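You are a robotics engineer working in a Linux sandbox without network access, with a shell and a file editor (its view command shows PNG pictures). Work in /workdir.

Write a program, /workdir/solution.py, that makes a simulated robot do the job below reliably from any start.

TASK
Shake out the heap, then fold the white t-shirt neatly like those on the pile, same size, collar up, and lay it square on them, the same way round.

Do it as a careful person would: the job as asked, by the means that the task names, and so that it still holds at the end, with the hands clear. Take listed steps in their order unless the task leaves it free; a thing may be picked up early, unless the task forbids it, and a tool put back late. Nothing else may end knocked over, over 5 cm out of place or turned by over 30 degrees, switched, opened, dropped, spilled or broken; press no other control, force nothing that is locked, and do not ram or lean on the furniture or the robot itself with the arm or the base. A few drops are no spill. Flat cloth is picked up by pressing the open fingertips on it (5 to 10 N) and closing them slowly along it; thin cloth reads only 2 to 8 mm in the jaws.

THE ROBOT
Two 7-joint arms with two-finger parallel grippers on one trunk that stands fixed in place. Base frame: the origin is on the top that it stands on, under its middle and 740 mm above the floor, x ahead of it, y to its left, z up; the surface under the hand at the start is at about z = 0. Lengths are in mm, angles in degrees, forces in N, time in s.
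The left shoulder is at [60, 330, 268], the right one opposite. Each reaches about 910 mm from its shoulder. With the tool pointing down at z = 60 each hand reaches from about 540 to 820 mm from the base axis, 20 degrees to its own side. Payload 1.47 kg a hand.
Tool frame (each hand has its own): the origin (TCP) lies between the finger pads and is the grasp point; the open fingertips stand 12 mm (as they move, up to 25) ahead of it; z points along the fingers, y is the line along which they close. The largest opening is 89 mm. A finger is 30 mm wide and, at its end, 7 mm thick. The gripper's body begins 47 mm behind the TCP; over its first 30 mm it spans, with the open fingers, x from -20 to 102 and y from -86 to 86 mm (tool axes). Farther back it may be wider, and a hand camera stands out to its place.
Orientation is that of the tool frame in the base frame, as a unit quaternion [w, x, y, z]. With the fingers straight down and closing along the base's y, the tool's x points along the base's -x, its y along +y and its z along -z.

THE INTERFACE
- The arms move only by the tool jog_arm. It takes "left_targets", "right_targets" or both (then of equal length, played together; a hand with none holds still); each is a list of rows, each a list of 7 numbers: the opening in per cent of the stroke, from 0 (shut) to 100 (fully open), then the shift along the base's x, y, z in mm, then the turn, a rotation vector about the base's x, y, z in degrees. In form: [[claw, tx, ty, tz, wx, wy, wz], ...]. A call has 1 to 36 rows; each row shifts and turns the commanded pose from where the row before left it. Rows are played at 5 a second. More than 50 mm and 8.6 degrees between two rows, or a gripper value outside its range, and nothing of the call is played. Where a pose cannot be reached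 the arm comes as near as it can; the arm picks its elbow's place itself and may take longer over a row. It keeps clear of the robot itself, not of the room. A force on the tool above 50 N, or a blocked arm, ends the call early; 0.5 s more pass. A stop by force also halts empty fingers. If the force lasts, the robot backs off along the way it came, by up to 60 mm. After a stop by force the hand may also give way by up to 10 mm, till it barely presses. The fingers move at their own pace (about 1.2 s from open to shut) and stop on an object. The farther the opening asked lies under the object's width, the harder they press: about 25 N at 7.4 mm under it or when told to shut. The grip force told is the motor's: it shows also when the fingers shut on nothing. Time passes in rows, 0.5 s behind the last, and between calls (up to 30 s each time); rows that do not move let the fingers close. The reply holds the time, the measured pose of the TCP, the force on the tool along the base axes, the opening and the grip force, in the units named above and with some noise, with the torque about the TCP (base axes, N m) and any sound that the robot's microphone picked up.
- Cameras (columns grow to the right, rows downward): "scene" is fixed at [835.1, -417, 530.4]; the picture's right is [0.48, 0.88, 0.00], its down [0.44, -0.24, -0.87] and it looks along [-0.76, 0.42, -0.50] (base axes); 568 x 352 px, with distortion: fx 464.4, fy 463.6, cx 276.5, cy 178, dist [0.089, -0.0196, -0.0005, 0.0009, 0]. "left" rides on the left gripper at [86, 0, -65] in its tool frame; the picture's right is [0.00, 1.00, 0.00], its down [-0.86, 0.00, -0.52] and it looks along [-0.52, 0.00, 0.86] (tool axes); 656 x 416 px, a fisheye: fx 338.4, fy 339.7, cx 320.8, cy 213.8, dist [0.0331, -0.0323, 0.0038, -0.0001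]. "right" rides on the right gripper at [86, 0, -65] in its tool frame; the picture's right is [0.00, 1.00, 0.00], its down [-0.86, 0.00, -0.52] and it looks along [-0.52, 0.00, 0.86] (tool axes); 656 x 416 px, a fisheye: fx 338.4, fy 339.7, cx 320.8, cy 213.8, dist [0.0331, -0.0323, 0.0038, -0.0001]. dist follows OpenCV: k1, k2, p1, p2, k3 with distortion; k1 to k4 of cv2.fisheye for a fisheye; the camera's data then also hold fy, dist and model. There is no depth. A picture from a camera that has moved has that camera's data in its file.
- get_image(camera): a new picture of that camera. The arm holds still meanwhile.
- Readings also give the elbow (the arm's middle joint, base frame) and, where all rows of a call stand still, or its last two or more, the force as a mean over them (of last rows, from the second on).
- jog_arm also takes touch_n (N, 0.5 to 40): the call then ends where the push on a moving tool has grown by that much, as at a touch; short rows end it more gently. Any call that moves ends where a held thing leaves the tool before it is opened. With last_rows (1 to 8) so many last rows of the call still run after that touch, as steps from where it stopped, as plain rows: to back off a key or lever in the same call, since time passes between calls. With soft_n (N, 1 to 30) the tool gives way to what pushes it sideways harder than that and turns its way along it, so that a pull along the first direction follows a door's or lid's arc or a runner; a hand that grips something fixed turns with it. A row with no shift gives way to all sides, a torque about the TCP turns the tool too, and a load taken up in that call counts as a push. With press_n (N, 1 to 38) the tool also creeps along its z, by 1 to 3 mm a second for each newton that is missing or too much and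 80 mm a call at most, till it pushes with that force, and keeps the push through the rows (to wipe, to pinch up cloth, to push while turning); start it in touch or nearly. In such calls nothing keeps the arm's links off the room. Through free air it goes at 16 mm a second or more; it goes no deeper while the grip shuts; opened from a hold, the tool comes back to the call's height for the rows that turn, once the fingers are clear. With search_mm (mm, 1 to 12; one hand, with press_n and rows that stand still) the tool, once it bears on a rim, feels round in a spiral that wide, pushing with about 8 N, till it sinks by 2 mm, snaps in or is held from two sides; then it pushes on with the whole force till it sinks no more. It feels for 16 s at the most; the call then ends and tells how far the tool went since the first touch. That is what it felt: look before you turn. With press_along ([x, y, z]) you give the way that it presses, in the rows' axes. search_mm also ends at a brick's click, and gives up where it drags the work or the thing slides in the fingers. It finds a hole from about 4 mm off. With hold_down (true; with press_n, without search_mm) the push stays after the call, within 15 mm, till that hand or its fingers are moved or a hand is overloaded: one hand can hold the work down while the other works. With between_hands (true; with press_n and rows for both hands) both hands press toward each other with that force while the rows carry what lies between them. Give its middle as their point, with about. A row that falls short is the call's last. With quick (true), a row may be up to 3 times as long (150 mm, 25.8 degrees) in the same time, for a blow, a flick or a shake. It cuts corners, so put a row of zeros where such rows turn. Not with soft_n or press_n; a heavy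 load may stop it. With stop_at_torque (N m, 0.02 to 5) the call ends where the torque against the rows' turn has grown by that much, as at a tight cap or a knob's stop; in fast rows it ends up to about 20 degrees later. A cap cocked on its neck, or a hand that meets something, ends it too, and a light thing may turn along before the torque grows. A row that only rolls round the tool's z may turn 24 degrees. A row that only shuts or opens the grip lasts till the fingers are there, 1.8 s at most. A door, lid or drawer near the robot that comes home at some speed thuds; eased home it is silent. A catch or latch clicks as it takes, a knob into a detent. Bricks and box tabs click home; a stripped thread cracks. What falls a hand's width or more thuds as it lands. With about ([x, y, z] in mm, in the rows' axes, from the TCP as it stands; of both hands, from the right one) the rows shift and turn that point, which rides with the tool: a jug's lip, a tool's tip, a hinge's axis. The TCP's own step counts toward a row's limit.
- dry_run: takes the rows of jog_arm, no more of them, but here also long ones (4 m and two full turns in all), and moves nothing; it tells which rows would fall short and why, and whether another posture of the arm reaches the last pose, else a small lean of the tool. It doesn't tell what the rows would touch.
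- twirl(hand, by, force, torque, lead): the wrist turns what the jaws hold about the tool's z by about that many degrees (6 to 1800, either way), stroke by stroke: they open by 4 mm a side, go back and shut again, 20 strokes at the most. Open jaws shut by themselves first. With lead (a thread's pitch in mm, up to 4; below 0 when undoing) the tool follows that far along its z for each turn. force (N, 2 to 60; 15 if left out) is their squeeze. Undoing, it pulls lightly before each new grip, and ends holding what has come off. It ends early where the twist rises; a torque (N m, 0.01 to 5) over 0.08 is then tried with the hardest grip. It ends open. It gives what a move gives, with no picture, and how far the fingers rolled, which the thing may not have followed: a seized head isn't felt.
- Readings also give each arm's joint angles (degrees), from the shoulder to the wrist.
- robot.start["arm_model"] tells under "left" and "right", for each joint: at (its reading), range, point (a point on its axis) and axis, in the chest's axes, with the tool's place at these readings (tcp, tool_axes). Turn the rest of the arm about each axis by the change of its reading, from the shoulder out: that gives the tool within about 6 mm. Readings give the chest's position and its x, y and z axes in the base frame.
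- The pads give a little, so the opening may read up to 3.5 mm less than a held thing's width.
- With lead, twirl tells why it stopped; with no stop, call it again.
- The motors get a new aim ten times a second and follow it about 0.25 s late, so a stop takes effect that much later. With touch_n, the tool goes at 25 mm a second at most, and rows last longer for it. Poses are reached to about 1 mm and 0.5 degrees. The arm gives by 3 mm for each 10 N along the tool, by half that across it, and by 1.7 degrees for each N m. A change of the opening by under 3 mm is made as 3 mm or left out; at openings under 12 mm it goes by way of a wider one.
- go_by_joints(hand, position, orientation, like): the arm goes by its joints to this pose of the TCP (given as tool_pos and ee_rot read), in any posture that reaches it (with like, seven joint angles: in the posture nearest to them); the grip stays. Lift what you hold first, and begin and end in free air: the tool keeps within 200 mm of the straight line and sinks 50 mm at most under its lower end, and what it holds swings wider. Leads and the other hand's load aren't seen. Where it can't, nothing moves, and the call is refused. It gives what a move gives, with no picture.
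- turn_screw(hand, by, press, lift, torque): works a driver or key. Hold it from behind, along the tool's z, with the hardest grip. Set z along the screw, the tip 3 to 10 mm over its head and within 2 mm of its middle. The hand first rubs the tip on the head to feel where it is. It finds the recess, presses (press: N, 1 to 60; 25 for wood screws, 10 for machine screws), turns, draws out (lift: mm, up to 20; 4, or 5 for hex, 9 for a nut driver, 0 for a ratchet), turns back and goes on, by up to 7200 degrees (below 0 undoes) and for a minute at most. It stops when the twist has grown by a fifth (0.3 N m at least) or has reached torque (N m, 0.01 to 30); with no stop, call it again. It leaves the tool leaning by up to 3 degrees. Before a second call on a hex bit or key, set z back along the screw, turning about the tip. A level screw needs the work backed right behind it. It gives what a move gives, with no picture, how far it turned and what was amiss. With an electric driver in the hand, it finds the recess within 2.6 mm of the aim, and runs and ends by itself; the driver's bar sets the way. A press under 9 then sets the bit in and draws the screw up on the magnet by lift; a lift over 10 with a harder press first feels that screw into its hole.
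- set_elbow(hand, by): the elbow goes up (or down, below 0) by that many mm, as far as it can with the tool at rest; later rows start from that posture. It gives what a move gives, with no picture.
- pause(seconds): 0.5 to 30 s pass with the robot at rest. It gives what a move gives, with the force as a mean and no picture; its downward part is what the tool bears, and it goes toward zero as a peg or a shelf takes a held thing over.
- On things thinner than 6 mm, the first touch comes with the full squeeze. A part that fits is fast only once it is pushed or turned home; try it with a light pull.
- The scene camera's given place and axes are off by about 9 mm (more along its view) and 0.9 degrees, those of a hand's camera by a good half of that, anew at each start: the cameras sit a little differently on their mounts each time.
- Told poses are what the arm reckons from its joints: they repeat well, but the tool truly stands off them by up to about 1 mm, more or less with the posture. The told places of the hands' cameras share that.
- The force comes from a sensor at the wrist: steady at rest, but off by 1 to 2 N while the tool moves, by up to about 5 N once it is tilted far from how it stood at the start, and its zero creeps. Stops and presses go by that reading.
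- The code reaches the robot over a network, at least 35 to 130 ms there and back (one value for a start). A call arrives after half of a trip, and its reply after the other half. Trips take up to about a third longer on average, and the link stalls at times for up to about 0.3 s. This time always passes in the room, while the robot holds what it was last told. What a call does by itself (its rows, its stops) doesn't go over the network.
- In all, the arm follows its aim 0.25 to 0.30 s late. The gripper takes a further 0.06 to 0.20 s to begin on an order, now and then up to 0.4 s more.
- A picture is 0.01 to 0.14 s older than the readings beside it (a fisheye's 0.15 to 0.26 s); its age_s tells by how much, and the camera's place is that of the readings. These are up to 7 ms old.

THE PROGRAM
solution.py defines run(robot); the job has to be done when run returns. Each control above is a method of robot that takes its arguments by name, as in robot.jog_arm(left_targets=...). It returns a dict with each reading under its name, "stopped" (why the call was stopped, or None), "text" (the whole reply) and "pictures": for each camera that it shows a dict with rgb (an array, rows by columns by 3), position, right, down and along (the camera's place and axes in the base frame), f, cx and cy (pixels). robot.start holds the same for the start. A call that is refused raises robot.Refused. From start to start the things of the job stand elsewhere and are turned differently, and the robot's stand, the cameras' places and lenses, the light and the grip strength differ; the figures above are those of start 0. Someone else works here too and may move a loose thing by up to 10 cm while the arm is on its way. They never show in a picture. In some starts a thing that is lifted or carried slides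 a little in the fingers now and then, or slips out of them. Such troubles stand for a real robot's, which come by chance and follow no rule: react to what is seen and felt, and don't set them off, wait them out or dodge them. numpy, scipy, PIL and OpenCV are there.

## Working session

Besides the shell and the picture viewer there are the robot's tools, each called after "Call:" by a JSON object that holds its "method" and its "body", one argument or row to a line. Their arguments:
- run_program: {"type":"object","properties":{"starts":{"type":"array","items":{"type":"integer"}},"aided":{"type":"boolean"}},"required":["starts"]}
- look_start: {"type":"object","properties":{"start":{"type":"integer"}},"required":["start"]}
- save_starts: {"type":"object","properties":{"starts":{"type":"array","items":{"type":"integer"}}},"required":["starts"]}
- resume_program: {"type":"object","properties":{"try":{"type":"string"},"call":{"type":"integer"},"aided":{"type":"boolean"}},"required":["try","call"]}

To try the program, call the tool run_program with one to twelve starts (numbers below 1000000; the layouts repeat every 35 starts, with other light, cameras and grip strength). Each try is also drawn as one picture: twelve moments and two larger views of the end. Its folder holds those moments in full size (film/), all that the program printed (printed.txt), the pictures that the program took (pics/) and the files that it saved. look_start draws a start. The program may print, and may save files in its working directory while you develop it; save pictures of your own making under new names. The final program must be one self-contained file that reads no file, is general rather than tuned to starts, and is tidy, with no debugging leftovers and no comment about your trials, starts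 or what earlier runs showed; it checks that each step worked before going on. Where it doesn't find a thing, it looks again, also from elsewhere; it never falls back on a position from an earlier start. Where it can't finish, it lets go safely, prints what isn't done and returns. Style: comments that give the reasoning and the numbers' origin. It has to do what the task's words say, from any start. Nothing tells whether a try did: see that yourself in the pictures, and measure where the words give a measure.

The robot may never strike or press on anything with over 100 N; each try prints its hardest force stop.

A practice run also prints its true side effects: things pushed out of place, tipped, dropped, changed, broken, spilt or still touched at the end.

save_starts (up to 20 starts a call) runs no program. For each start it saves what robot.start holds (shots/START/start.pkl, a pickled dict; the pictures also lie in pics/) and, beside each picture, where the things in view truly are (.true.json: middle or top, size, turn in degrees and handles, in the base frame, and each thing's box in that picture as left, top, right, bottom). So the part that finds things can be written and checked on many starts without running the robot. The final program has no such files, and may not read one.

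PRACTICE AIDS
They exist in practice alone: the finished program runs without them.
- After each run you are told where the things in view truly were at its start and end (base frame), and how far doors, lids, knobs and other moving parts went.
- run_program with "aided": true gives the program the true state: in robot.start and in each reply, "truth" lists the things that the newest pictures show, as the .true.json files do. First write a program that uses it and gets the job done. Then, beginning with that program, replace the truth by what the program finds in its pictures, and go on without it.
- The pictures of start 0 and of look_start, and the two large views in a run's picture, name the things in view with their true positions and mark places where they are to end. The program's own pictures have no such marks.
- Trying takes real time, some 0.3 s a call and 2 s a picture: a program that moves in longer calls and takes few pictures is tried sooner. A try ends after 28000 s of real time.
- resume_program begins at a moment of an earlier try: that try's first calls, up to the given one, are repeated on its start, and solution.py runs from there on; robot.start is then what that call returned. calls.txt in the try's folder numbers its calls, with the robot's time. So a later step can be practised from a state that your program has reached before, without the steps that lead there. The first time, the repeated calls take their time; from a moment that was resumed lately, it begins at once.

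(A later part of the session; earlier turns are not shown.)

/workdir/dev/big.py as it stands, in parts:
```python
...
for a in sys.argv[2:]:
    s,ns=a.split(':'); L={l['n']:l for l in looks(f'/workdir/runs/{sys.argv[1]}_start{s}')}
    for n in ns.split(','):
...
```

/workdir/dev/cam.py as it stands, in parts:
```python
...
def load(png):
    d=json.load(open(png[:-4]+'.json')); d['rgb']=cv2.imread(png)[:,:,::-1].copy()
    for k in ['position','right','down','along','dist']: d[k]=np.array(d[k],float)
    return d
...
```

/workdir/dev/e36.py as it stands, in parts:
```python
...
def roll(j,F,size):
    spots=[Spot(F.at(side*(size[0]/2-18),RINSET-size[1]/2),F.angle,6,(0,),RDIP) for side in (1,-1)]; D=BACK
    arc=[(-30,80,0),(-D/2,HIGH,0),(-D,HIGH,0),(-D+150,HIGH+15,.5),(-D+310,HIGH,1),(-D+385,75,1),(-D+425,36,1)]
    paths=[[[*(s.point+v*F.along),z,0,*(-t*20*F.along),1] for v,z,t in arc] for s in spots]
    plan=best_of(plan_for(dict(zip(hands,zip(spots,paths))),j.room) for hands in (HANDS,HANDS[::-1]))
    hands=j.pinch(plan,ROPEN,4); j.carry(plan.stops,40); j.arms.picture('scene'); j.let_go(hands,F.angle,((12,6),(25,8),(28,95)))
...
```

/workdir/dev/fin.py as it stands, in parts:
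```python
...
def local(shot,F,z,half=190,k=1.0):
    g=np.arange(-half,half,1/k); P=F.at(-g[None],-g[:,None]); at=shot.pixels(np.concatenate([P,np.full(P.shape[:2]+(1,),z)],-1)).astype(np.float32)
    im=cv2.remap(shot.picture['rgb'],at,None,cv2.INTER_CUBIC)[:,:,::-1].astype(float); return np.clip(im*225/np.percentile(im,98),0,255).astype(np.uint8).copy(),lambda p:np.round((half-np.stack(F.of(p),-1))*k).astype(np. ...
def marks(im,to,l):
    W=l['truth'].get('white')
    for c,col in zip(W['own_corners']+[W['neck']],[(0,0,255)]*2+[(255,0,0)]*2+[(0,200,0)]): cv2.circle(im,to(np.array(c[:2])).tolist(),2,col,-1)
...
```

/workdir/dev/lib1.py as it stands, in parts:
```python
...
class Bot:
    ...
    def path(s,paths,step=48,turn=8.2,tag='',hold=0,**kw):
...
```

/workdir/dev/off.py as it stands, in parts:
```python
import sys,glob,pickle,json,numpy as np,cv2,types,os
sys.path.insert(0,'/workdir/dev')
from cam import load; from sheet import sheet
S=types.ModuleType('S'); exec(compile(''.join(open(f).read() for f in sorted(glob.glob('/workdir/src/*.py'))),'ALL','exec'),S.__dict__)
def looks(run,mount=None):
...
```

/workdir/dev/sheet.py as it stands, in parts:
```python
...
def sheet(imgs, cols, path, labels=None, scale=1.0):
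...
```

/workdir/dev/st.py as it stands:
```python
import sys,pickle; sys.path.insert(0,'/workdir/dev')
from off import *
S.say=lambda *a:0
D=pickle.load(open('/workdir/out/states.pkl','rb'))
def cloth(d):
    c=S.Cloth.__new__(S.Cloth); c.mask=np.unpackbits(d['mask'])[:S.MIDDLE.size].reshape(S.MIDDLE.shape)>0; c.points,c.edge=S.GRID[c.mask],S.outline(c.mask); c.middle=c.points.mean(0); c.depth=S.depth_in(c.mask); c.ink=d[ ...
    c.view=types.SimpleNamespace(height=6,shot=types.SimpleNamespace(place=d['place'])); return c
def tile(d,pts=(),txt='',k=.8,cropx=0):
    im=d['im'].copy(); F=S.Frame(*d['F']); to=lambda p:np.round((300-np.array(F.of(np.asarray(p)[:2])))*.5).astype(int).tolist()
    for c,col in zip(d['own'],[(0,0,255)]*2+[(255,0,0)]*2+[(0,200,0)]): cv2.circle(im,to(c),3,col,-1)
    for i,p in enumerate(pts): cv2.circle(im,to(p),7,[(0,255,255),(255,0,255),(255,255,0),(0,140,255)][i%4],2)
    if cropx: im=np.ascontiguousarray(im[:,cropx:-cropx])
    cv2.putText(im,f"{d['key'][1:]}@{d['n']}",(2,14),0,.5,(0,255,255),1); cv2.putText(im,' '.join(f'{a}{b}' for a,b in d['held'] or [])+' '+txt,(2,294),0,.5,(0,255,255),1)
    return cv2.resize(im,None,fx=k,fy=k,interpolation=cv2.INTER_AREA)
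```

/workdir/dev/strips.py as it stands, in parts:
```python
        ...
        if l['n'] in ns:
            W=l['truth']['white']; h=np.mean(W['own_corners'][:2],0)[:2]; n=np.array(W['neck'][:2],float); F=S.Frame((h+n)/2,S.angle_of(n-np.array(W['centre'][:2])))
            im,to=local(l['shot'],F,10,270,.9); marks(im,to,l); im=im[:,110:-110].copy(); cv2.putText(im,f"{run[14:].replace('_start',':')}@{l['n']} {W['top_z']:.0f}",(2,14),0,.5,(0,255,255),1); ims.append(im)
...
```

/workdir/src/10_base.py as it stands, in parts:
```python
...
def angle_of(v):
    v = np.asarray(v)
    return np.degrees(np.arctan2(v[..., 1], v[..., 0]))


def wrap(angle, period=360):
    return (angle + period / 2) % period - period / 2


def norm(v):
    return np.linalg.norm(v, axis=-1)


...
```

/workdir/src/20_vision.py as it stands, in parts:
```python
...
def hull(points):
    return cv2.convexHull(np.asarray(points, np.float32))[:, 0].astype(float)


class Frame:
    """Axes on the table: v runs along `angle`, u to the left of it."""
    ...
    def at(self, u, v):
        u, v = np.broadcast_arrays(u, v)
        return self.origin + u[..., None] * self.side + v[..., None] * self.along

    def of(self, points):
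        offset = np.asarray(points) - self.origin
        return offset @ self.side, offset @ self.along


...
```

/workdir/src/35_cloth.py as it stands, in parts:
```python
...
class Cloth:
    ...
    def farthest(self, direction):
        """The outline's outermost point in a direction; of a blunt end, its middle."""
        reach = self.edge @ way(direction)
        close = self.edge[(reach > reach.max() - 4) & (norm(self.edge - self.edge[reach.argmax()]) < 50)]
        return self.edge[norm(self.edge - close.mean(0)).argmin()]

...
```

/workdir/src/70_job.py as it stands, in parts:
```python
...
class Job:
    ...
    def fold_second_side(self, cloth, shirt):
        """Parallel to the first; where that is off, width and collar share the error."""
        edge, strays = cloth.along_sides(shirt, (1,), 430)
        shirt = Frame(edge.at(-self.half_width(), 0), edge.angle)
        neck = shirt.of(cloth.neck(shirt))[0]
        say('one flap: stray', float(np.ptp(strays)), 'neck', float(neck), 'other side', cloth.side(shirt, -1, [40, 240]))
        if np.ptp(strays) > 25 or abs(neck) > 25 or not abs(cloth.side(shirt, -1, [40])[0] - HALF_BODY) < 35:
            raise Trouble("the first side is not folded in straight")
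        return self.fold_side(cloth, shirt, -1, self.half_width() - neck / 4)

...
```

View /workdir/out/a.png

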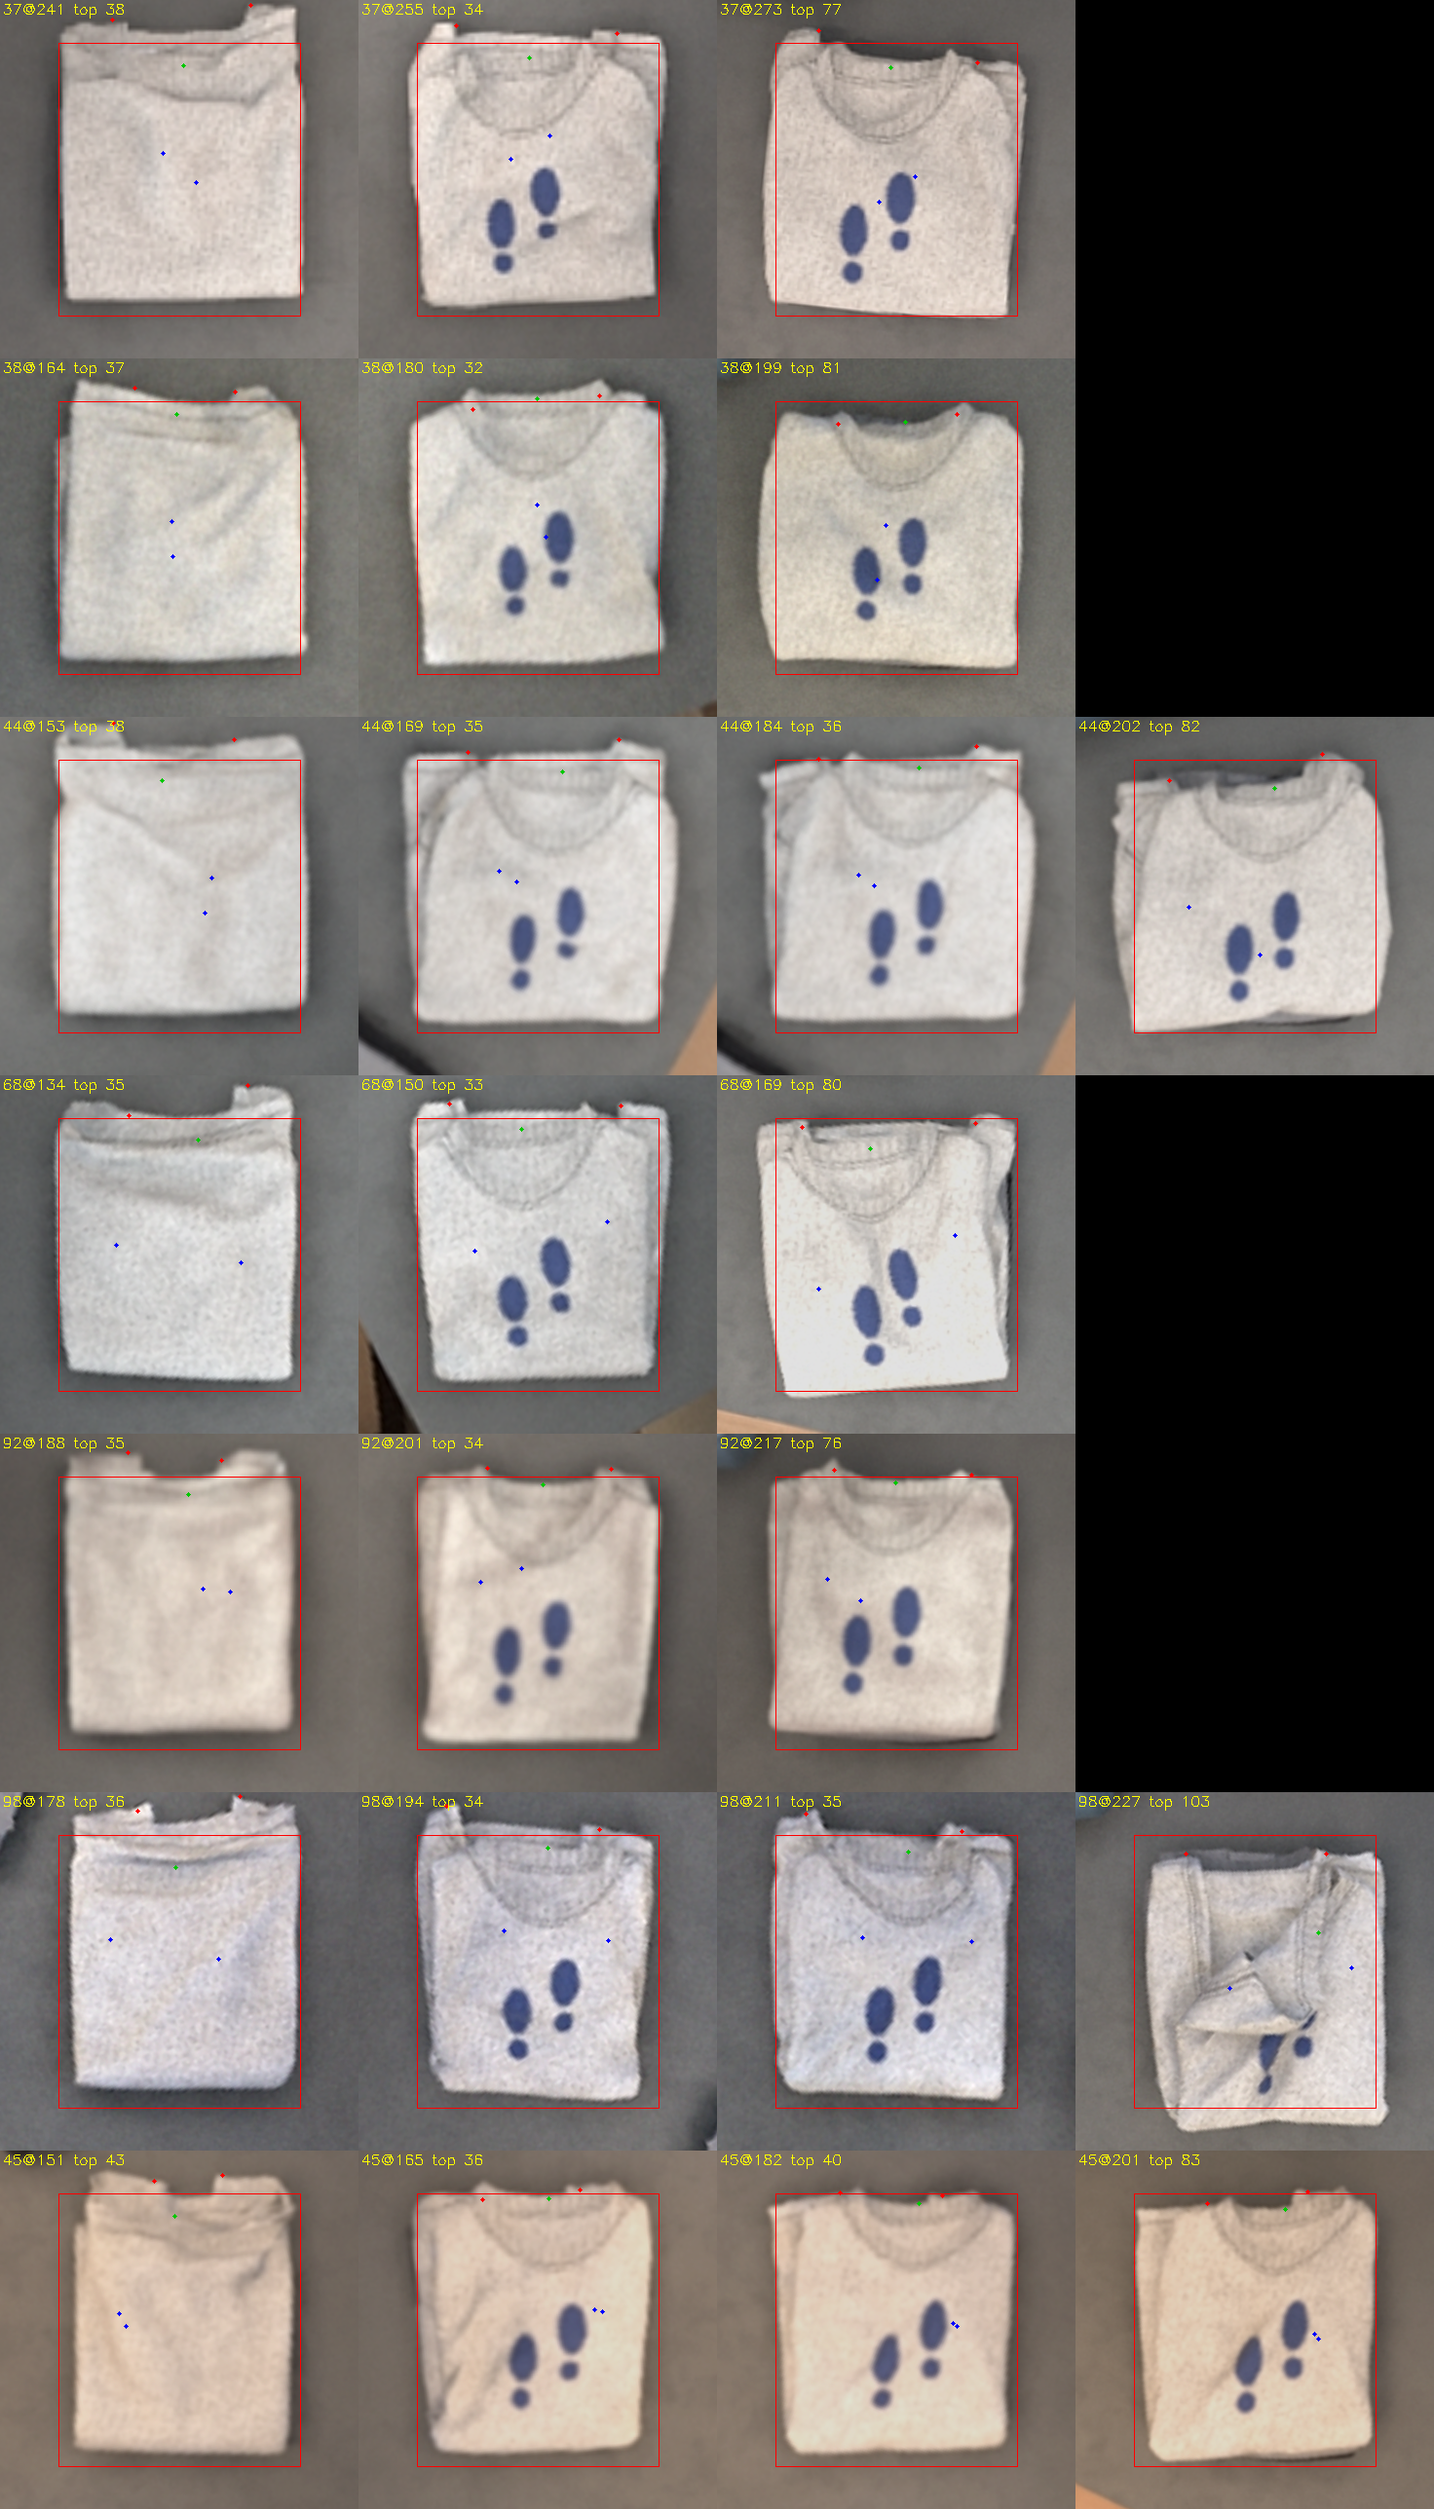

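```bash
cd /workdir; for s in 38 44 92; do echo == $s; tac runs/065_start$s/log.txt | sed '/^stack/q' | tac | grep -vE 'travel|hold_eye|pic' | cut -c1-200; done; for k in 064 065 056; do for d in runs/${k}_*; do echo $d $(grep -E '^(flap|one flap|strip)' $d/log.txt | sed 's/one flap: //; s/other side/os/' | tr '\n' '|' | cut -c1-230); done; done | grep strip | sed 's/runs.//'
```

```text
== 38
stack -0.72 -0.72
  pinch -0.72 ('l', [328, 170, 48, 159, 4, 11]) ('r', [501, 105, 48, 159, 4, 11])
185 [4247] t=424 pinch<handle L[314,175,136,159,4,11] w82.6 F[1,0,1] e8 R[515,99,136,159,4,11] w81.9 F[0,0,0] e1 
186 [4248] t=426 pinch<handle L[328,171,48,159,4,11] w82.6 F[1,0,0] e3 R[501,104,48,159,4,11] w81.9 F[0,0,0] e2 
187 [4265] t=428 pinch<handle L[327,170,29,159,4,11] w82.6 F[1,0,0] e1 R[501,104,25,159,4,11] w81.9 F[1,0,0] e2 
188 [4298] t=430 pinch<handle L[328,169,23,159,4,10] w83.5 F[-2,-1,6] e1 R[502,104,23,159,4,11] w83.2 F[-2,-2,7] e2 
189 [4381] t=433 pinch<handle L[331,170,31,159,5,11] w9.9 F[2,1,9] e2 R[503,108,33,159,4,12] w9.9 F[0,1,8] e4 
190 [4546] t=441 carry<handle L[432,-353,100,78,2,-23] w9.0 F[1,-2,0] e45 R[394,-539,96,78,-13,3] w8.0 F[0,3,0] e22 
191 [4562] t=442 carry<handle L[430,-354,81,78,-3,-23] w9.0 F[0,-2,1] e43 R[393,-540,80,78,-13,1] w8.0 F[0,3,8] e29 
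192 [4619] t=445 let_go<handle L[430,-352,79,78,-4,-23] w30.7 F[1,0,0] e43 R[393,-539,81,78,-13,1] w30.7 F[-1,0,1] e29 
193 [4638] t=446 let_go<handle L[400,-346,81,78,-3,-22] w30.7 F[1,0,0] e55 R[365,-533,79,78,-13,0] w31.4 F[3,0,4] e14 
194 [4667] t=448 go_by_joints<reset_elbows L[401,-346,81,78,-3,-22] w30.7 F[1,0,0] e54 R[366,-533,80,78,-12,0] w31.4 F[1,0,2] e5 
195 [4694] t=450 let_go<handle L[386,-343,174,78,-3,-22] w30.7 F[1,0,0] e50 R[351,-530,173,78,-13,0] w30.7 F[0,0,0] e9 
  under 0
  folded [457,-461] 166.9 227.0 202.0 ends [110,118] out 18.1 fill 0.91 ink 380 [-1,-16] widths [212,220,223,229,230,230,227,222,212]
  off [16,7,-7,-8] turn -2.39 [5,-4]
== 44
stack 0.92 0.92
  pinch 0.92 ('l', [518, -50, 48, 197, 3, -11]) ('r', [344, -147, 48, 207, 5, -11])
189 [3717] t=424 pinch<handle L[530,-43,136,197,3,-11] w83.6 F[0,0,0] e2 R[331,-154,136,207,5,-11] w84.0 F[1,0,0] e6 
190 [3720] t=425 pinch<handle L[518,-50,48,197,3,-11] w83.6 F[0,0,0] e4 R[343,-147,48,207,5,-11] w84.0 F[0,0,0] e2 
191 [3744] t=427 pinch<handle L[518,-50,25,197,3,-12] w83.6 F[0,0,0] e6 R[343,-147,28,207,5,-11] w84.0 F[0,0,0] e1 
192 [3790] t=429 pinch<handle L[518,-50,23,197,3,-11] w85.2 F[-3,2,7] e5 R[343,-145,21,207,5,-10] w85.2 F[-4,1,7] e2 
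193 [4020] t=435 pinch<handle L[520,-53,30,197,4,-12] w6.8 F[-1,-2,7] e6 R[346,-146,29,207,6,-10] w6.4 F[2,0,8] e1 
194 [4097] t=439 carry<handle L[577,-240,257,228,18,-19] w6.4 F[-1,-1,0] e7 R[479,-419,259,238,10,-7] w5.2 F[1,1,0] e66 
195 [4127] t=440 go_by_joints<reset_elbows L[576,-240,257,228,18,-19] w6.4 F[-1,0,-1] e7 R[478,-418,258,238,10,-7] w5.2 F[1,0,0] e0 
196 [4251] t=444 carry<handle L[414,-373,78,250,-5,-27] w6.4 F[0,-1,1] e7 R[385,-576,80,260,-13,-2] w4.8 F[0,1,2] e17 
197 [4284] t=446 let_go<handle L[414,-372,77,249,-5,-27] w31.2 F[0,0,0] e7 R[385,-575,80,260,-13,-2] w30.8 F[0,0,2] e17 
198 [4312] t=447 let_go<handle L[369,-363,172,249,-5,-26] w31.2 F[0,0,0] e7 R[340,-567,174,259,-13,-2] w30.8 F[0,0,1] e13 
  under 0
  folded [453,-484] 174.39 233.0 203.0 ends [114,119] out 18.02 fill 0.87 ink 378 [-5,-34] widths [216,222,227,230,238,236,233,230,208]
  off [17,15,-1,-2] turn 3.6 [-1,-6]
== 92
stack 7.93 7.93
  pinch 7.93 ('l', [278, 56, 48, 184, 13, 13]) ('r', [445, 68, 48, 184, -1, 12])
206 [4439] t=490 pinch<handle L[263,56,136,184,13,13] w69.5 F[0,0,0] e7 R[461,69,136,184,-1,12] w69.8 F[0,0,0] e1 
207 [4445] t=491 pinch<handle L[278,57,48,184,13,13] w69.5 F[0,0,0] e1 R[446,68,48,184,-1,12] w69.8 F[0,0,0] e2 
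208 [4468] t=493 pinch<handle L[278,54,29,184,13,13] w70.6 F[-1,0,3] e2 R[446,68,28,184,-1,12] w69.8 F[0,0,2] e3 
209 [4496] t=495 pinch<handle L[278,53,27,184,13,12] w71.3 F[-1,-2,6] e2 R[446,67,27,184,-1,12] w71.3 F[-3,-3,7] e2 
210 [4556] t=498 pinch<handle L[279,55,32,184,13,13] w9.4 F[-2,1,10] e2 R[446,71,33,184,-1,12] w7.6 F[0,2,7] e4 
211 [4694] t=505 carry<handle L[280,-239,82,93,-17,-15] w7.9 F[0,2,3] e35 R[292,-412,80,93,-13,-3] w6.8 F[0,2,7] e31 
212 [4730] t=508 let_go<handle L[280,-239,83,93,-17,-15] w31.0 F[-1,1,0] e35 R[293,-411,82,93,-13,-3] w31.0 F[-1,0,1] e31 
213 [4749] t=509 let_go<handle L[234,-240,175,93,-17,-15] w31.0 F[0,1,0] e30 R[245,-416,172,93,-13,-3] w31.0 F[0,0,0] e57 
  under 0
  folded [334,-328] 182.69 203.0 219.0 ends [114,113] out 15.0 fill 0.89 ink 406 [9,-26] widths [196,197,197,199,203,209,210,209,204]
  off [7,-5,15,-13] turn -1.39 [6,9]
064_start41 flap 1 [209,335,165,19] 99.5|stray 8.0 neck 4.77 os [155,164]|flap -1 [196,384,148,20] 97.11|strip [197,196,198,199,191,193,189,186,186] neck 0.3 len 481.72|
064_start42 flap 1 [206,383,162,26] 99.5|stray 10.0 neck -15.74 os [163,175]|flap -1 [247,344,159,20] 107.37|strip [216,218,217,215,217,217,212,212,208] neck -13.65 len 491.44|strip [215,222,222,222,222,221,215,213,209] neck -11.02 len 488.58
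064_start49 flap 1 [208,358,163,13] 99.5|stray 8.0 neck 6.32 os [163,170]|flap -1 [196,335,159,30] 96.34|strip [194,198,200,198,199,197,193,196,198] neck -6.8 len 481.8|
064_start51 flap 1 [244,355,168,33] 99.0|stray 4.0 neck -0.33 os [162,172]|flap -1 [254,345,153,18] 99.16|strip [197,199,194,192,187,185,182,182,183] neck -13.21 len 482.39|
064_start54 flap 1 [197,369,172,20] 99.5|stray 10.0 neck -7.34 os [164,173]|flap -1 [253,354,160,18] 103.17|strip [202,208,206,205,205,202,200,202,208] neck -18.35 len 485.48|
064_start58 flap 1 [205,374,161,21] 100.0|stray 11.0 neck -7.29 os [166,175]|flap -1 [207,385,159,15] 103.64|strip [202,206,208,210,212,210,208,209,208] neck -5.95 len 488.86|strip [199,207,210,212,215,213,211,210,208] neck -7.77 len 484.44|
064_start63 flap 1 [220,382,167,23] 99.0|stray 9.0 neck 1.0 os [166,167]|flap -1 [206,384,160,22] 98.5|strip [192,198,203,202,199,195,189,189,186] neck -5.77 len 484.08|flap 1 [186,385,165,26] 99.0|stray 12.0 neck 5.53 os [166,166]|flap -1 [1
064_start65 flap 1 [234,361,163,18] 99.5|stray 7.0 neck 1.5 os [157,174]|flap -1 [165,335,158,27] 98.75|strip [199,201,200,200,199,198,195,201,206] neck 1.51 len 488.12|
064_start66 flap 1 [201,376,169,22] 98.5|stray 6.0 neck 14.9 os [169,167]|flap -1 [199,378,163,28] 91.05|strip [174,179,182,183,181,179,177,176,179] neck 1.18 len 485.39|flap 1 [236,335,168,20] 97.5|stray 6.0 neck -0.61 os [173,177]|flap -1 [
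064_start71 flap 1 [205,385,171,11] 100.5|stray 5.0 neck 3.41 os [174,178]|flap -1 [188,352,171,19] 98.8|strip [188,197,203,205,207,207,204,208,206] neck 6.27 len 488.57|
065_start37 flap 1 [209,365,168,20] 100.0|stray 8.0 neck -3.19 os [160,166]|flap -1 [215,381,152,14] 100.8|strip [211,210,211,211,209,205,203,203,204] neck -5.33 len 484.58|strip [210,209,209,211,209,209,205,205,203] neck -5.98 len 479.59|
065_start38 flap 1 [219,360,164,23] 100.0|stray 7.0 neck -2.05 os [165,175]|flap -1 [219,335,162,19] 100.51|strip [201,205,210,210,212,214,214,213,218] neck 1.31 len 487.19|strip [198,207,213,214,216,217,215,218,219] neck 2.84 len 484.22|
065_start44 flap 1 [235,345,167,20] 100.5|stray 9.0 neck -3.48 os [171,172]|flap -1 [191,335,167,22] 101.37|strip [215,219,220,218,219,217,211,209,218] neck 0.14 len 485.13|
065_start45 flap 1 [209,336,173,15] 99.0|stray 4.0 neck 15.96 os [173,170]|flap -1 [242,360,170,21] 95.01|strip [183,188,188,189,185,182,182,183,189] neck 1.11 len 485.54|strip [186,184,187,189,187,187,183,186,186] neck 3.99 len 486.68|
065_start68 flap 1 [203,335,168,19] 100.5|stray 7.0 neck 2.11 os [163,169]|flap -1 [203,335,157,13] 99.97|strip [200,198,197,196,196,195,192,193,191] neck -9.53 len 485.48|
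065_start76 flap 1 [190,385,171,23] 99.0|stray 9.0 neck -5.22 os [167,172]|flap -1 [204,381,162,15] 100.3|strip [195,194,195,196,197,197,193,190,189] neck -15.9 len 484.45|
065_start92 flap 1 [212,385,168,15] 100.5|stray 7.0 neck 5.45 os [170,174]|flap -1 [236,361,166,23] 99.14|stray 5.0 neck 2.41 os [169,180]|flap -1 [215,384,159,30] 99.9|strip [195,191,193,191,193,191,189,189,189] neck -9.53 len 489.64|strip [
065_start98 flap 1 [190,385,161,25] 99.0|stray 7.0 neck 10.1 os [165,169]|flap -1 [193,384,160,19] 96.48|strip [197,200,198,196,193,189,186,187,188] neck 0.95 len 487.87|
056_start0 flap 1 [199,378,167,23] 99.0|stray 10.0 neck 8.18 os [177,173]|flap -1 [192,382,169,30] 94.91|strip [176,186,196,198,199,199,198,199,201] neck 12.35 len 485.16|
056_start13 flap 1 [191,335,162,34] 100.0|stray 7.0 neck 7.29 os [168,171]|flap -1 [215,378,162,21] 96.35|strip [200,203,202,199,197,195,191,189,189] neck -5.34 len 485.35|
056_start17 flap 1 [210,381,169,15] 100.5|stray 4.0 neck -5.66 os [169,180]|flap -1 [251,360,171,17] 103.33|strip [191,196,199,202,205,206,204,203,204] neck -16.21 len 486.72|flap 1 [203,376,165,23] 99.5|stray 7.0 neck -15.26 os [173,185]|fla
056_start2 flap 1 [197,384,163,26] 100.0|stray 5.0 neck -4.58 os [170,172]|flap -1 [199,385,164,18] 102.29|strip [198,198,199,200,198,195,196,196,198] neck -4.63 len 485.84|
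056_start27 flap 1 [227,336,167,19] 99.0|stray 8.0 neck 10.5 os [164,168]|flap -1 [195,372,156,18] 93.75|strip [181,188,194,193,188,185,182,182,184] neck 4.21 len 484.84|
056_start33 flap 1 [203,365,169,18] 100.5|stray 6.0 neck 2.42 os [165,171]|flap -1 [212,370,161,16] 99.29|strip [207,209,206,202,202,201,197,195,194] neck -4.0 len 491.23|flap 1 [187,385,166,23] 99.5|stray 15.0 neck 0.09 os [181,183]|flap -1
056_start34 flap 1 [257,358,163,20] 101.0|stray 5.0 neck 17.03 os [169,168]|flap -1 [177,335,163,21] 92.49|strip [185,189,193,191,189,189,187,187,193] neck 4.19 len 487.43|flap 1 [176,371,166,25] 99.5|stray 11.0 neck 4.53 os [165,164]|flap -1
056_start9 flap 1 [222,380,166,24] 98.5|stray 3.0 neck -1.65 os [168,172]|flap -1 [197,347,163,24] 99.32|strip [199,204,206,207,207,205,200,202,204] neck -1.28 len 485.24|
```

```bash
cd /workdir; export OMP_NUM_THREADS=1 OPENBLAS_NUM_THREADS=1; cat dev/strips.py; cat > dev/flaps.py <<'E'
import sys,re; sys.path.insert(0,'/workdir/dev')
from off import *; from fin import local,marks
ims=[]
for s in sys.argv[2].split(','):
    run=f'/workdir/runs/{sys.argv[1]}_start{s}'; L={l['n']:l for l in looks(run)}; ns=[]
    for l in open(run+'/log.txt'):
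        m=re.match(r'(\d+) ',l)
        if m: last=int(m[1])
        if l.startswith(('flap','strip')) and len(ns)<3: ns.append(last)
    W=L[ns[0]]['truth']['white']; h=np.mean(W['own_corners'][:2],0)[:2]; nk=np.array(W['neck'][:2],float); F=S.Frame((h+nk)/2,S.angle_of(nk-h))
    for i,n in enumerate(ns):
        l=L[n]; im,to=local(l['shot'],F,6,270,.8); marks(im,to,l); cv2.putText(im,f"{s}@{n}",(60,14),0,.5,(0,255,255),1)
        for u in (-100,100): cv2.line(im,to(F.at(u,-270)).tolist(),to(F.at(u,270)).tolist(),(0,0,255),1)
        ims.append(im[:,[0,10,90][i]:[432,422,342][i]])
R=[np.hstack(ims[i:i+3]) for i in range(0,len(ims),3)]; sheet(R,2,'/workdir/out/a.png')
E
python3 dev/flaps.py 065 44,38,37,68,92,45
```

```text
import sys,re; sys.path.insert(0,'/workdir/dev')
from off import *; from fin import local,marks
ims=[]
for run in sorted(glob.glob(f'/workdir/runs/{sys.argv[1]}_*')):
    T=open(run+'/log.txt').read().split('\n'); ns=[int(T[i-1].split()[0]) for i,l in enumerate(T) if l.startswith(sys.argv[2] if len(sys.argv)>2 else 'strip')]
    for l in looks(run):
        if l['n'] in ns:
            W=l['truth']['white']; h=np.mean(W['own_corners'][:2],0)[:2]; n=np.array(W['neck'][:2],float); F=S.Frame((h+n)/2,S.angle_of(n-np.array(W['centre'][:2])))
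            im,to=local(l['shot'],F,10,270,.9); marks(im,to,l); im=im[:,110:-110].copy(); cv2.putText(im,f"{run[14:].replace('_start',':')}@{l['n']} {W['top_z']:.0f}",(2,14),0,.5,(0,255,255),1); ims.append(im)
sheet(ims,6,'/workdir/out/a.png')
```

View /workdir/out/a.png

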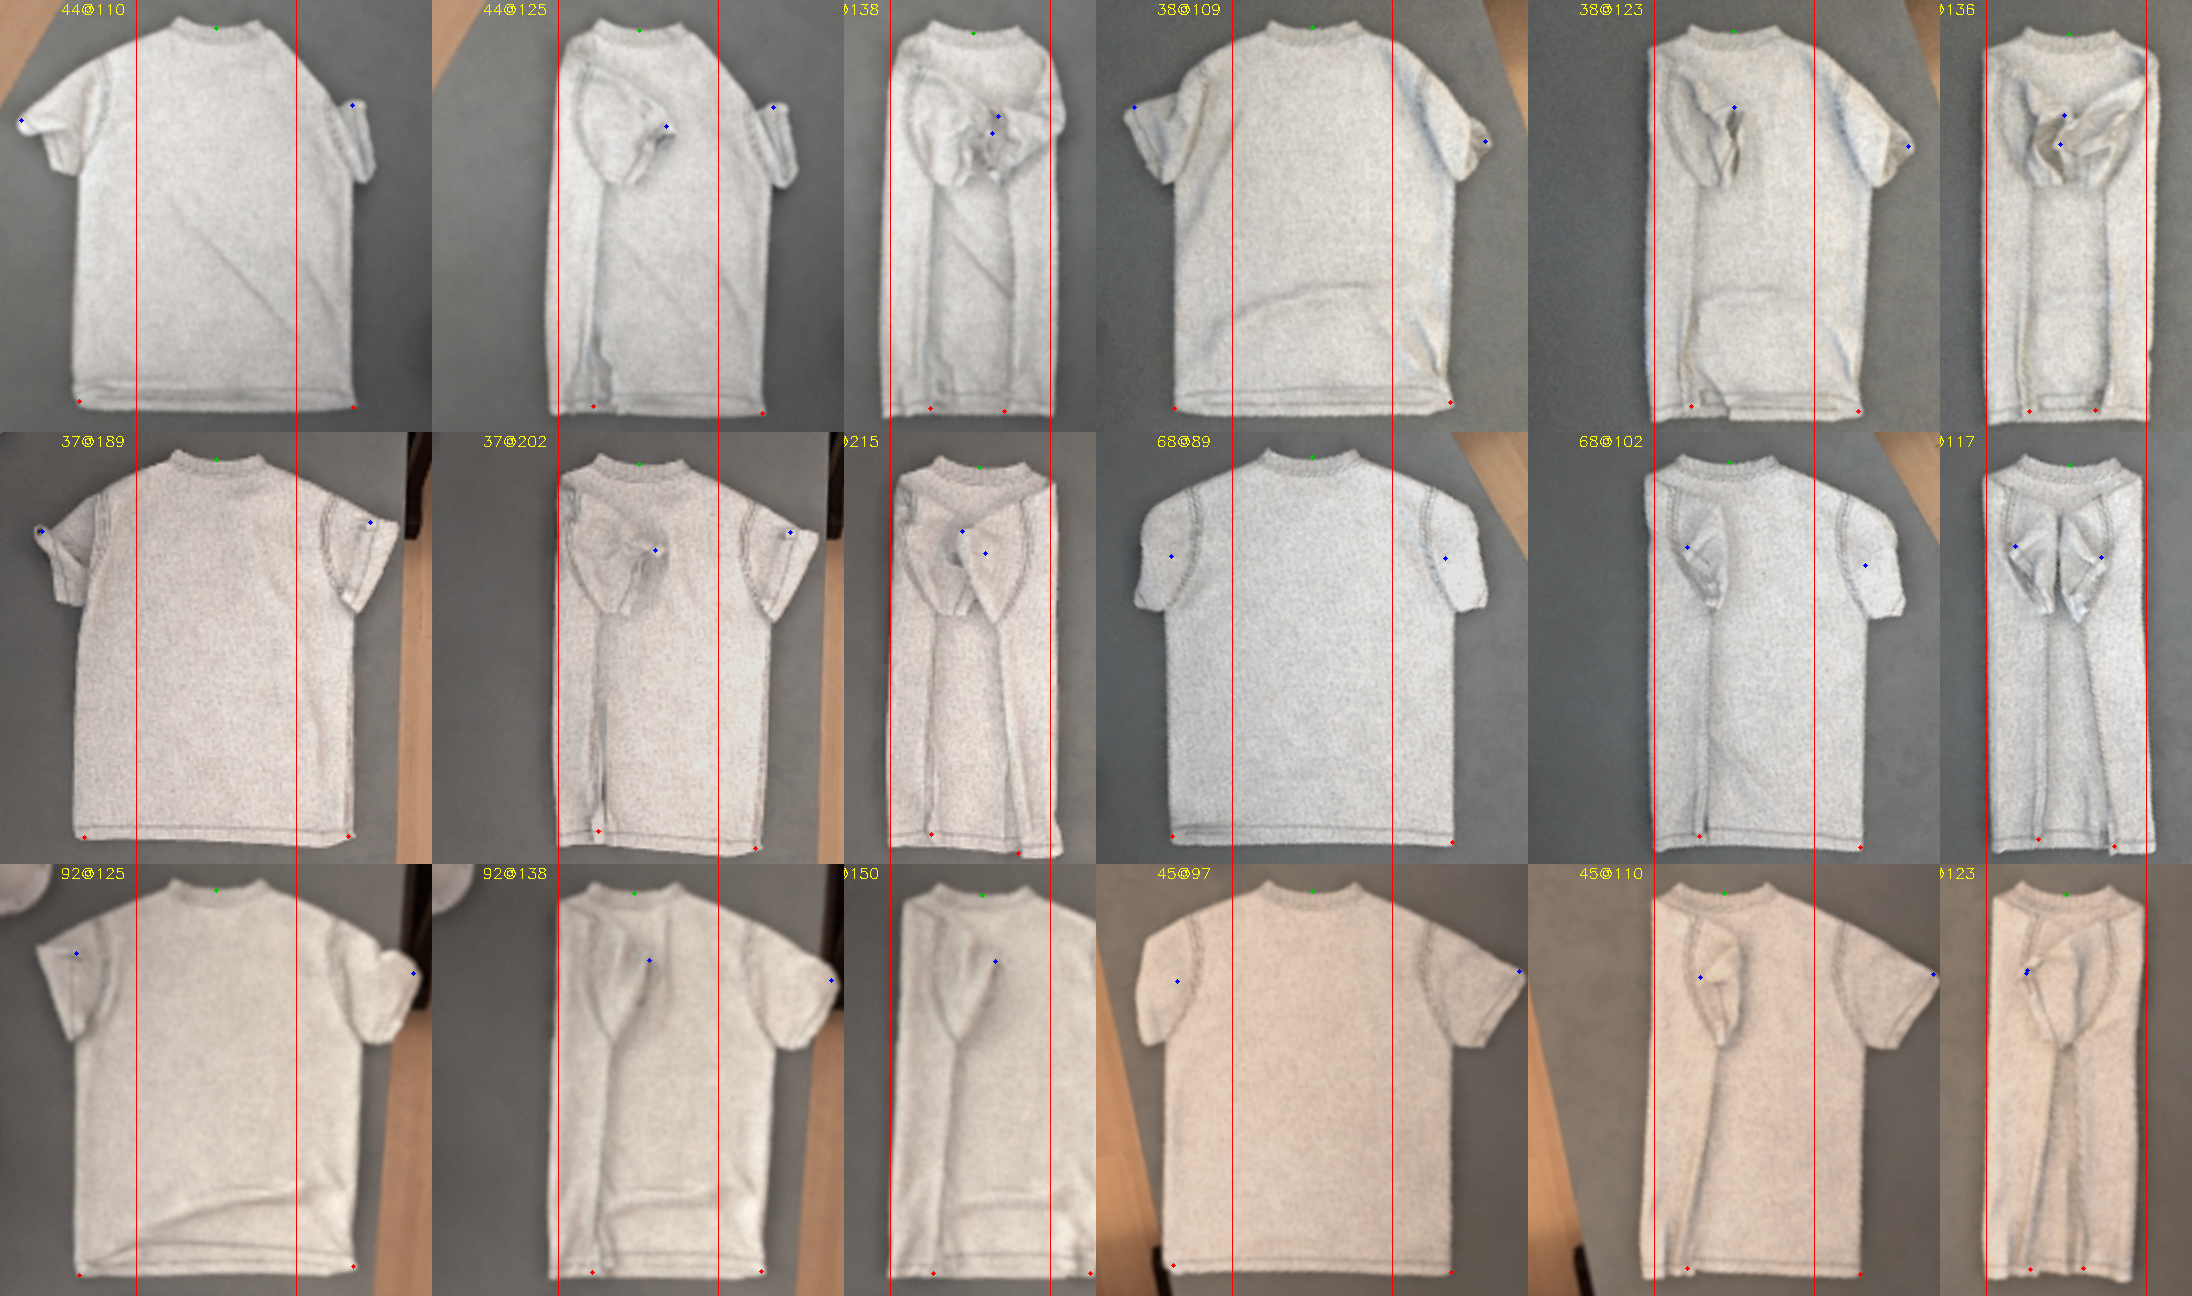

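```bash
cd /workdir; export OMP_NUM_THREADS=1 OPENBLAS_NUM_THREADS=1; cat > dev/sl.py <<'E'
import sys; sys.path.insert(0,'/workdir/dev')
from st import *
def even(edge,step=5):
    e=S.ndi.gaussian_filter1d(edge,1.5,axis=0,mode='wrap'); e=np.vstack([e,e[:1]]); s=np.r_[0,np.cumsum(S.norm(np.diff(e,axis=0)))]; t=np.arange(0,s[-1]-step/2,step)
    return np.column_stack([np.interp(t,s,e[:,k]) for k in (0,1)])
def turn(P,k):
    return S.wrap(S.angle_of(np.roll(P,-k,0)-P)-S.angle_of(P-np.roll(P,k,0)))
def cands(c):
    P=even(c.edge); t=turn(P,4); sg=np.sign(t.sum()); t*=sg; idx=np.flatnonzero((t==S.ndi.maximum_filter1d(t,9,mode='wrap'))&(t>28)); out=[]
    H=S.hull(c.edge).astype(np.float32); defect=np.array([cv2.pointPolygonTest(H,tuple(map(float,p)),True) for p in P]); T={k:turn(P,k)*sg for k in (3,8,14,24)}
    for i in idx:
        f={f't{k}':T[k][i]/90 for k in T}; d=S.norm(c.points-P[i])
        for r in (25,55,90,130,180): f[f'f{r}']=(d<r).sum()*4/np.pi/r**2
        for n in (10,20,32):
            w=[(i+s*np.arange(1,n+1))%len(P) for s in (1,-1)]; a=sorted(-t[x].min() for x in w); f[f'nmax{n}']=max(a[1],0)/90; f[f'nmin{n}']=max(a[0],0)/90; f[f'def{n}']=min(defect[np.r_[w[0],w[1]]].max(),60)/50
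        f['far']=S.norm(P[i]-c.middle)/200; f['own']=defect[i]/50
        f['ink']=0 if len(c.ink)<40 else (S.norm(P[i]-c.ink.mean(0))>290)*1.0
        out.append((P[i],f))
    return out
if __name__=='__main__':
    seen=set(); R=[]
    for j,d in enumerate(D):
        key=(d['key'],d['laid'] and tuple(d['laid'][0]),str(d['held']),d['own'].round(-1).tobytes())
        if key in seen or d['like']>.86 or d['kind']=='h': continue
        seen.add(key); c=cloth(d); C=cands(c)
        if d['laid']:
            F=S.Frame(*d['laid']); a,b=c.farthest(F.angle+180),c.farthest(F.angle)
        for p,f in C:
            dd=S.norm(d['own'][:,:2]-p); f['dS']=dd[2:4].min(); f['dH']=dd[:2].min(); f['dN']=dd[4]
            if d['laid']: u,v=F.of(p); f['u']=abs(u); f['v']=-v; f['trail']=float(S.norm(p-a)<30)
        R.append((j,C))
    pickle.dump(R,open('/workdir/out/cands.pkl','wb')); print(len(R),sum(len(C) for _,C in R))
E
python3 dev/sl.py; python3 -c "import sklearn" ; python3 - <<'E'
import sys; sys.path.insert(0,'/workdir/dev')
from st import *
from scipy.optimize import minimize
R=pickle.load(open('out/cands.pkl','rb'))
R=[(j,C) for j,C in R if D[j]['laid']]
names=[k for k in R[0][1][0][1] if k not in('dS','dH','dN','u','v')]
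X=np.array([[f[k] for k in names] for j,C in R for p,f in C]); dS=np.array([f['dS'] for j,C in R for p,f in C]); dO=np.array([min(f['dH'],f['dN']-30) for j,C in R for p,f in C]); G=np.array([j for j,C in R for p,f in C])
y=dS<35; use=y|(dS>100)|(dO<40)
def fit(cols):
    A=np.column_stack([X[:,cols],np.ones(len(X))])
    r=minimize(lambda w:np.logaddexp(0,-(2*y[use]-1)*(A[use]@w)).sum()+.02*w@w,np.zeros(A.shape[1])); return r.fun,r.x,A@r.x
cols=[]
for _ in range(7):
    k=min((k for k in range(len(names)) if k not in cols),key=lambda k:fit(cols+[k])[0]); cols.append(k); L,w,s=fit(cols)
    top=[np.flatnonzero(G==j)[s[G==j].argmax()] for j,_ in R]
    print([names[c] for c in cols],round(L),w.round(1),'top1',np.mean(y[top]).round(2),'maybe',np.mean(~use[top]).round(2))
print(y.sum(),use.sum(),len(y), np.mean([y[G==j].any() for j,_ in R]))
E
```

```text
247 1805
['def32'] 604 [ 1.7 -2.1] top1 0.42 maybe 0.21
['def32', 'f130'] 574 [ 1.8 -5.9 -0.4] top1 0.51 maybe 0.07
['def32', 'f130', 'ink'] 535 [ 1.9 -7.2 -5.7  0.1] top1 0.55 maybe 0.07
['def32', 'f130', 'ink', 'nmax32'] 527 [ 1.2 -8.1 -5.5  1.2  0. ] top1 0.58 maybe 0.07
['def32', 'f130', 'ink', 'nmax32', 'nmax20'] 517 [ 1.  -6.7 -5.4  2.2 -1.4 -0.2] top1 0.57 maybe 0.1
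['def32', 'f130', 'ink', 'nmax32', 'nmax20', 't3'] 513 [ 1.  -7.4 -5.4  2.3 -1.2 -1.1  0.6] top1 0.54 maybe 0.1
['def32', 'f130', 'ink', 'nmax32', 'nmax20', 't3', 't8'] 497 [ 0.5 -3.  -5.4  2.5 -1.4 -3.1  2.8 -1.3] top1 0.58 maybe 0.11
290 1122 1346 0.91005291005291Traceback (most recent call last):
  File "<string>", line 1, in <module>
    import sklearn
ModuleNotFoundError: No module named 'sklearn'
```

```bash
cd /workdir; export OMP_NUM_THREADS=1 OPENBLAS_NUM_THREADS=1; python3 - <<'E'
import sys; sys.path.insert(0,'/workdir/dev')
from st import *
R=pickle.load(open('out/cands.pkl','rb')); T=[]
sc=lambda f:1.2*f['def32']-8.1*f['f130']-5.5*f['ink']+1.2*f['nmax32']
for j,C in R:
    d=D[j]
    if d['kind']=='s':
        k=''.join(sorted(a for a,b in d['held'])); c=cloth(d); F=S.Frame(*d['laid']); a=c.farthest(F.angle+180); o=max([c.farthest(F.angle+t) for t in (70,-70)],key=lambda e:S.norm(e-a))
        p,f=max(C,key=lambda x:sc(x[1])); T.append((k,d['span'] or 0,tile(d,[a,o,p],'%d %.1f'%(d['span'] or 0,sc(f)),.72)))
T.sort(key=lambda t:t[:2]); print({k:sum(t[0]==k for t in T) for k in set(t[0] for t in T)})
for k in sorted(set(t[0] for t in T)): print(k,[round(t[1]) for t in T if t[0]==k])
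sheet([t[2] for t in T][:80],10,'out/a.png')
E
```

```text
{'HS': 53, 'SS': 3, 'HN': 27}
HN [395, 398, 422, 429, 434, 445, 446, 446, 449, 463, 467, 469, 470, 473, 479, 483, 491, 492, 492, 492, 493, 499, 509, 510, 512, 517, 521]
HS [360, 375, 385, 389, 395, 429, 436, 437, 462, 463, 473, 476, 476, 493, 493, 493, 494, 506, 506, 510, 511, 512, 515, 517, 520, 521, 522, 522, 523, 524, 526, 528, 536, 536, 536, 536, 537, 538, 539, 539, 539, 540, 540, 540, 540, 540, 540, 540, 540, 540, 540, 540, 540]
SS [358, 477, 501]
```

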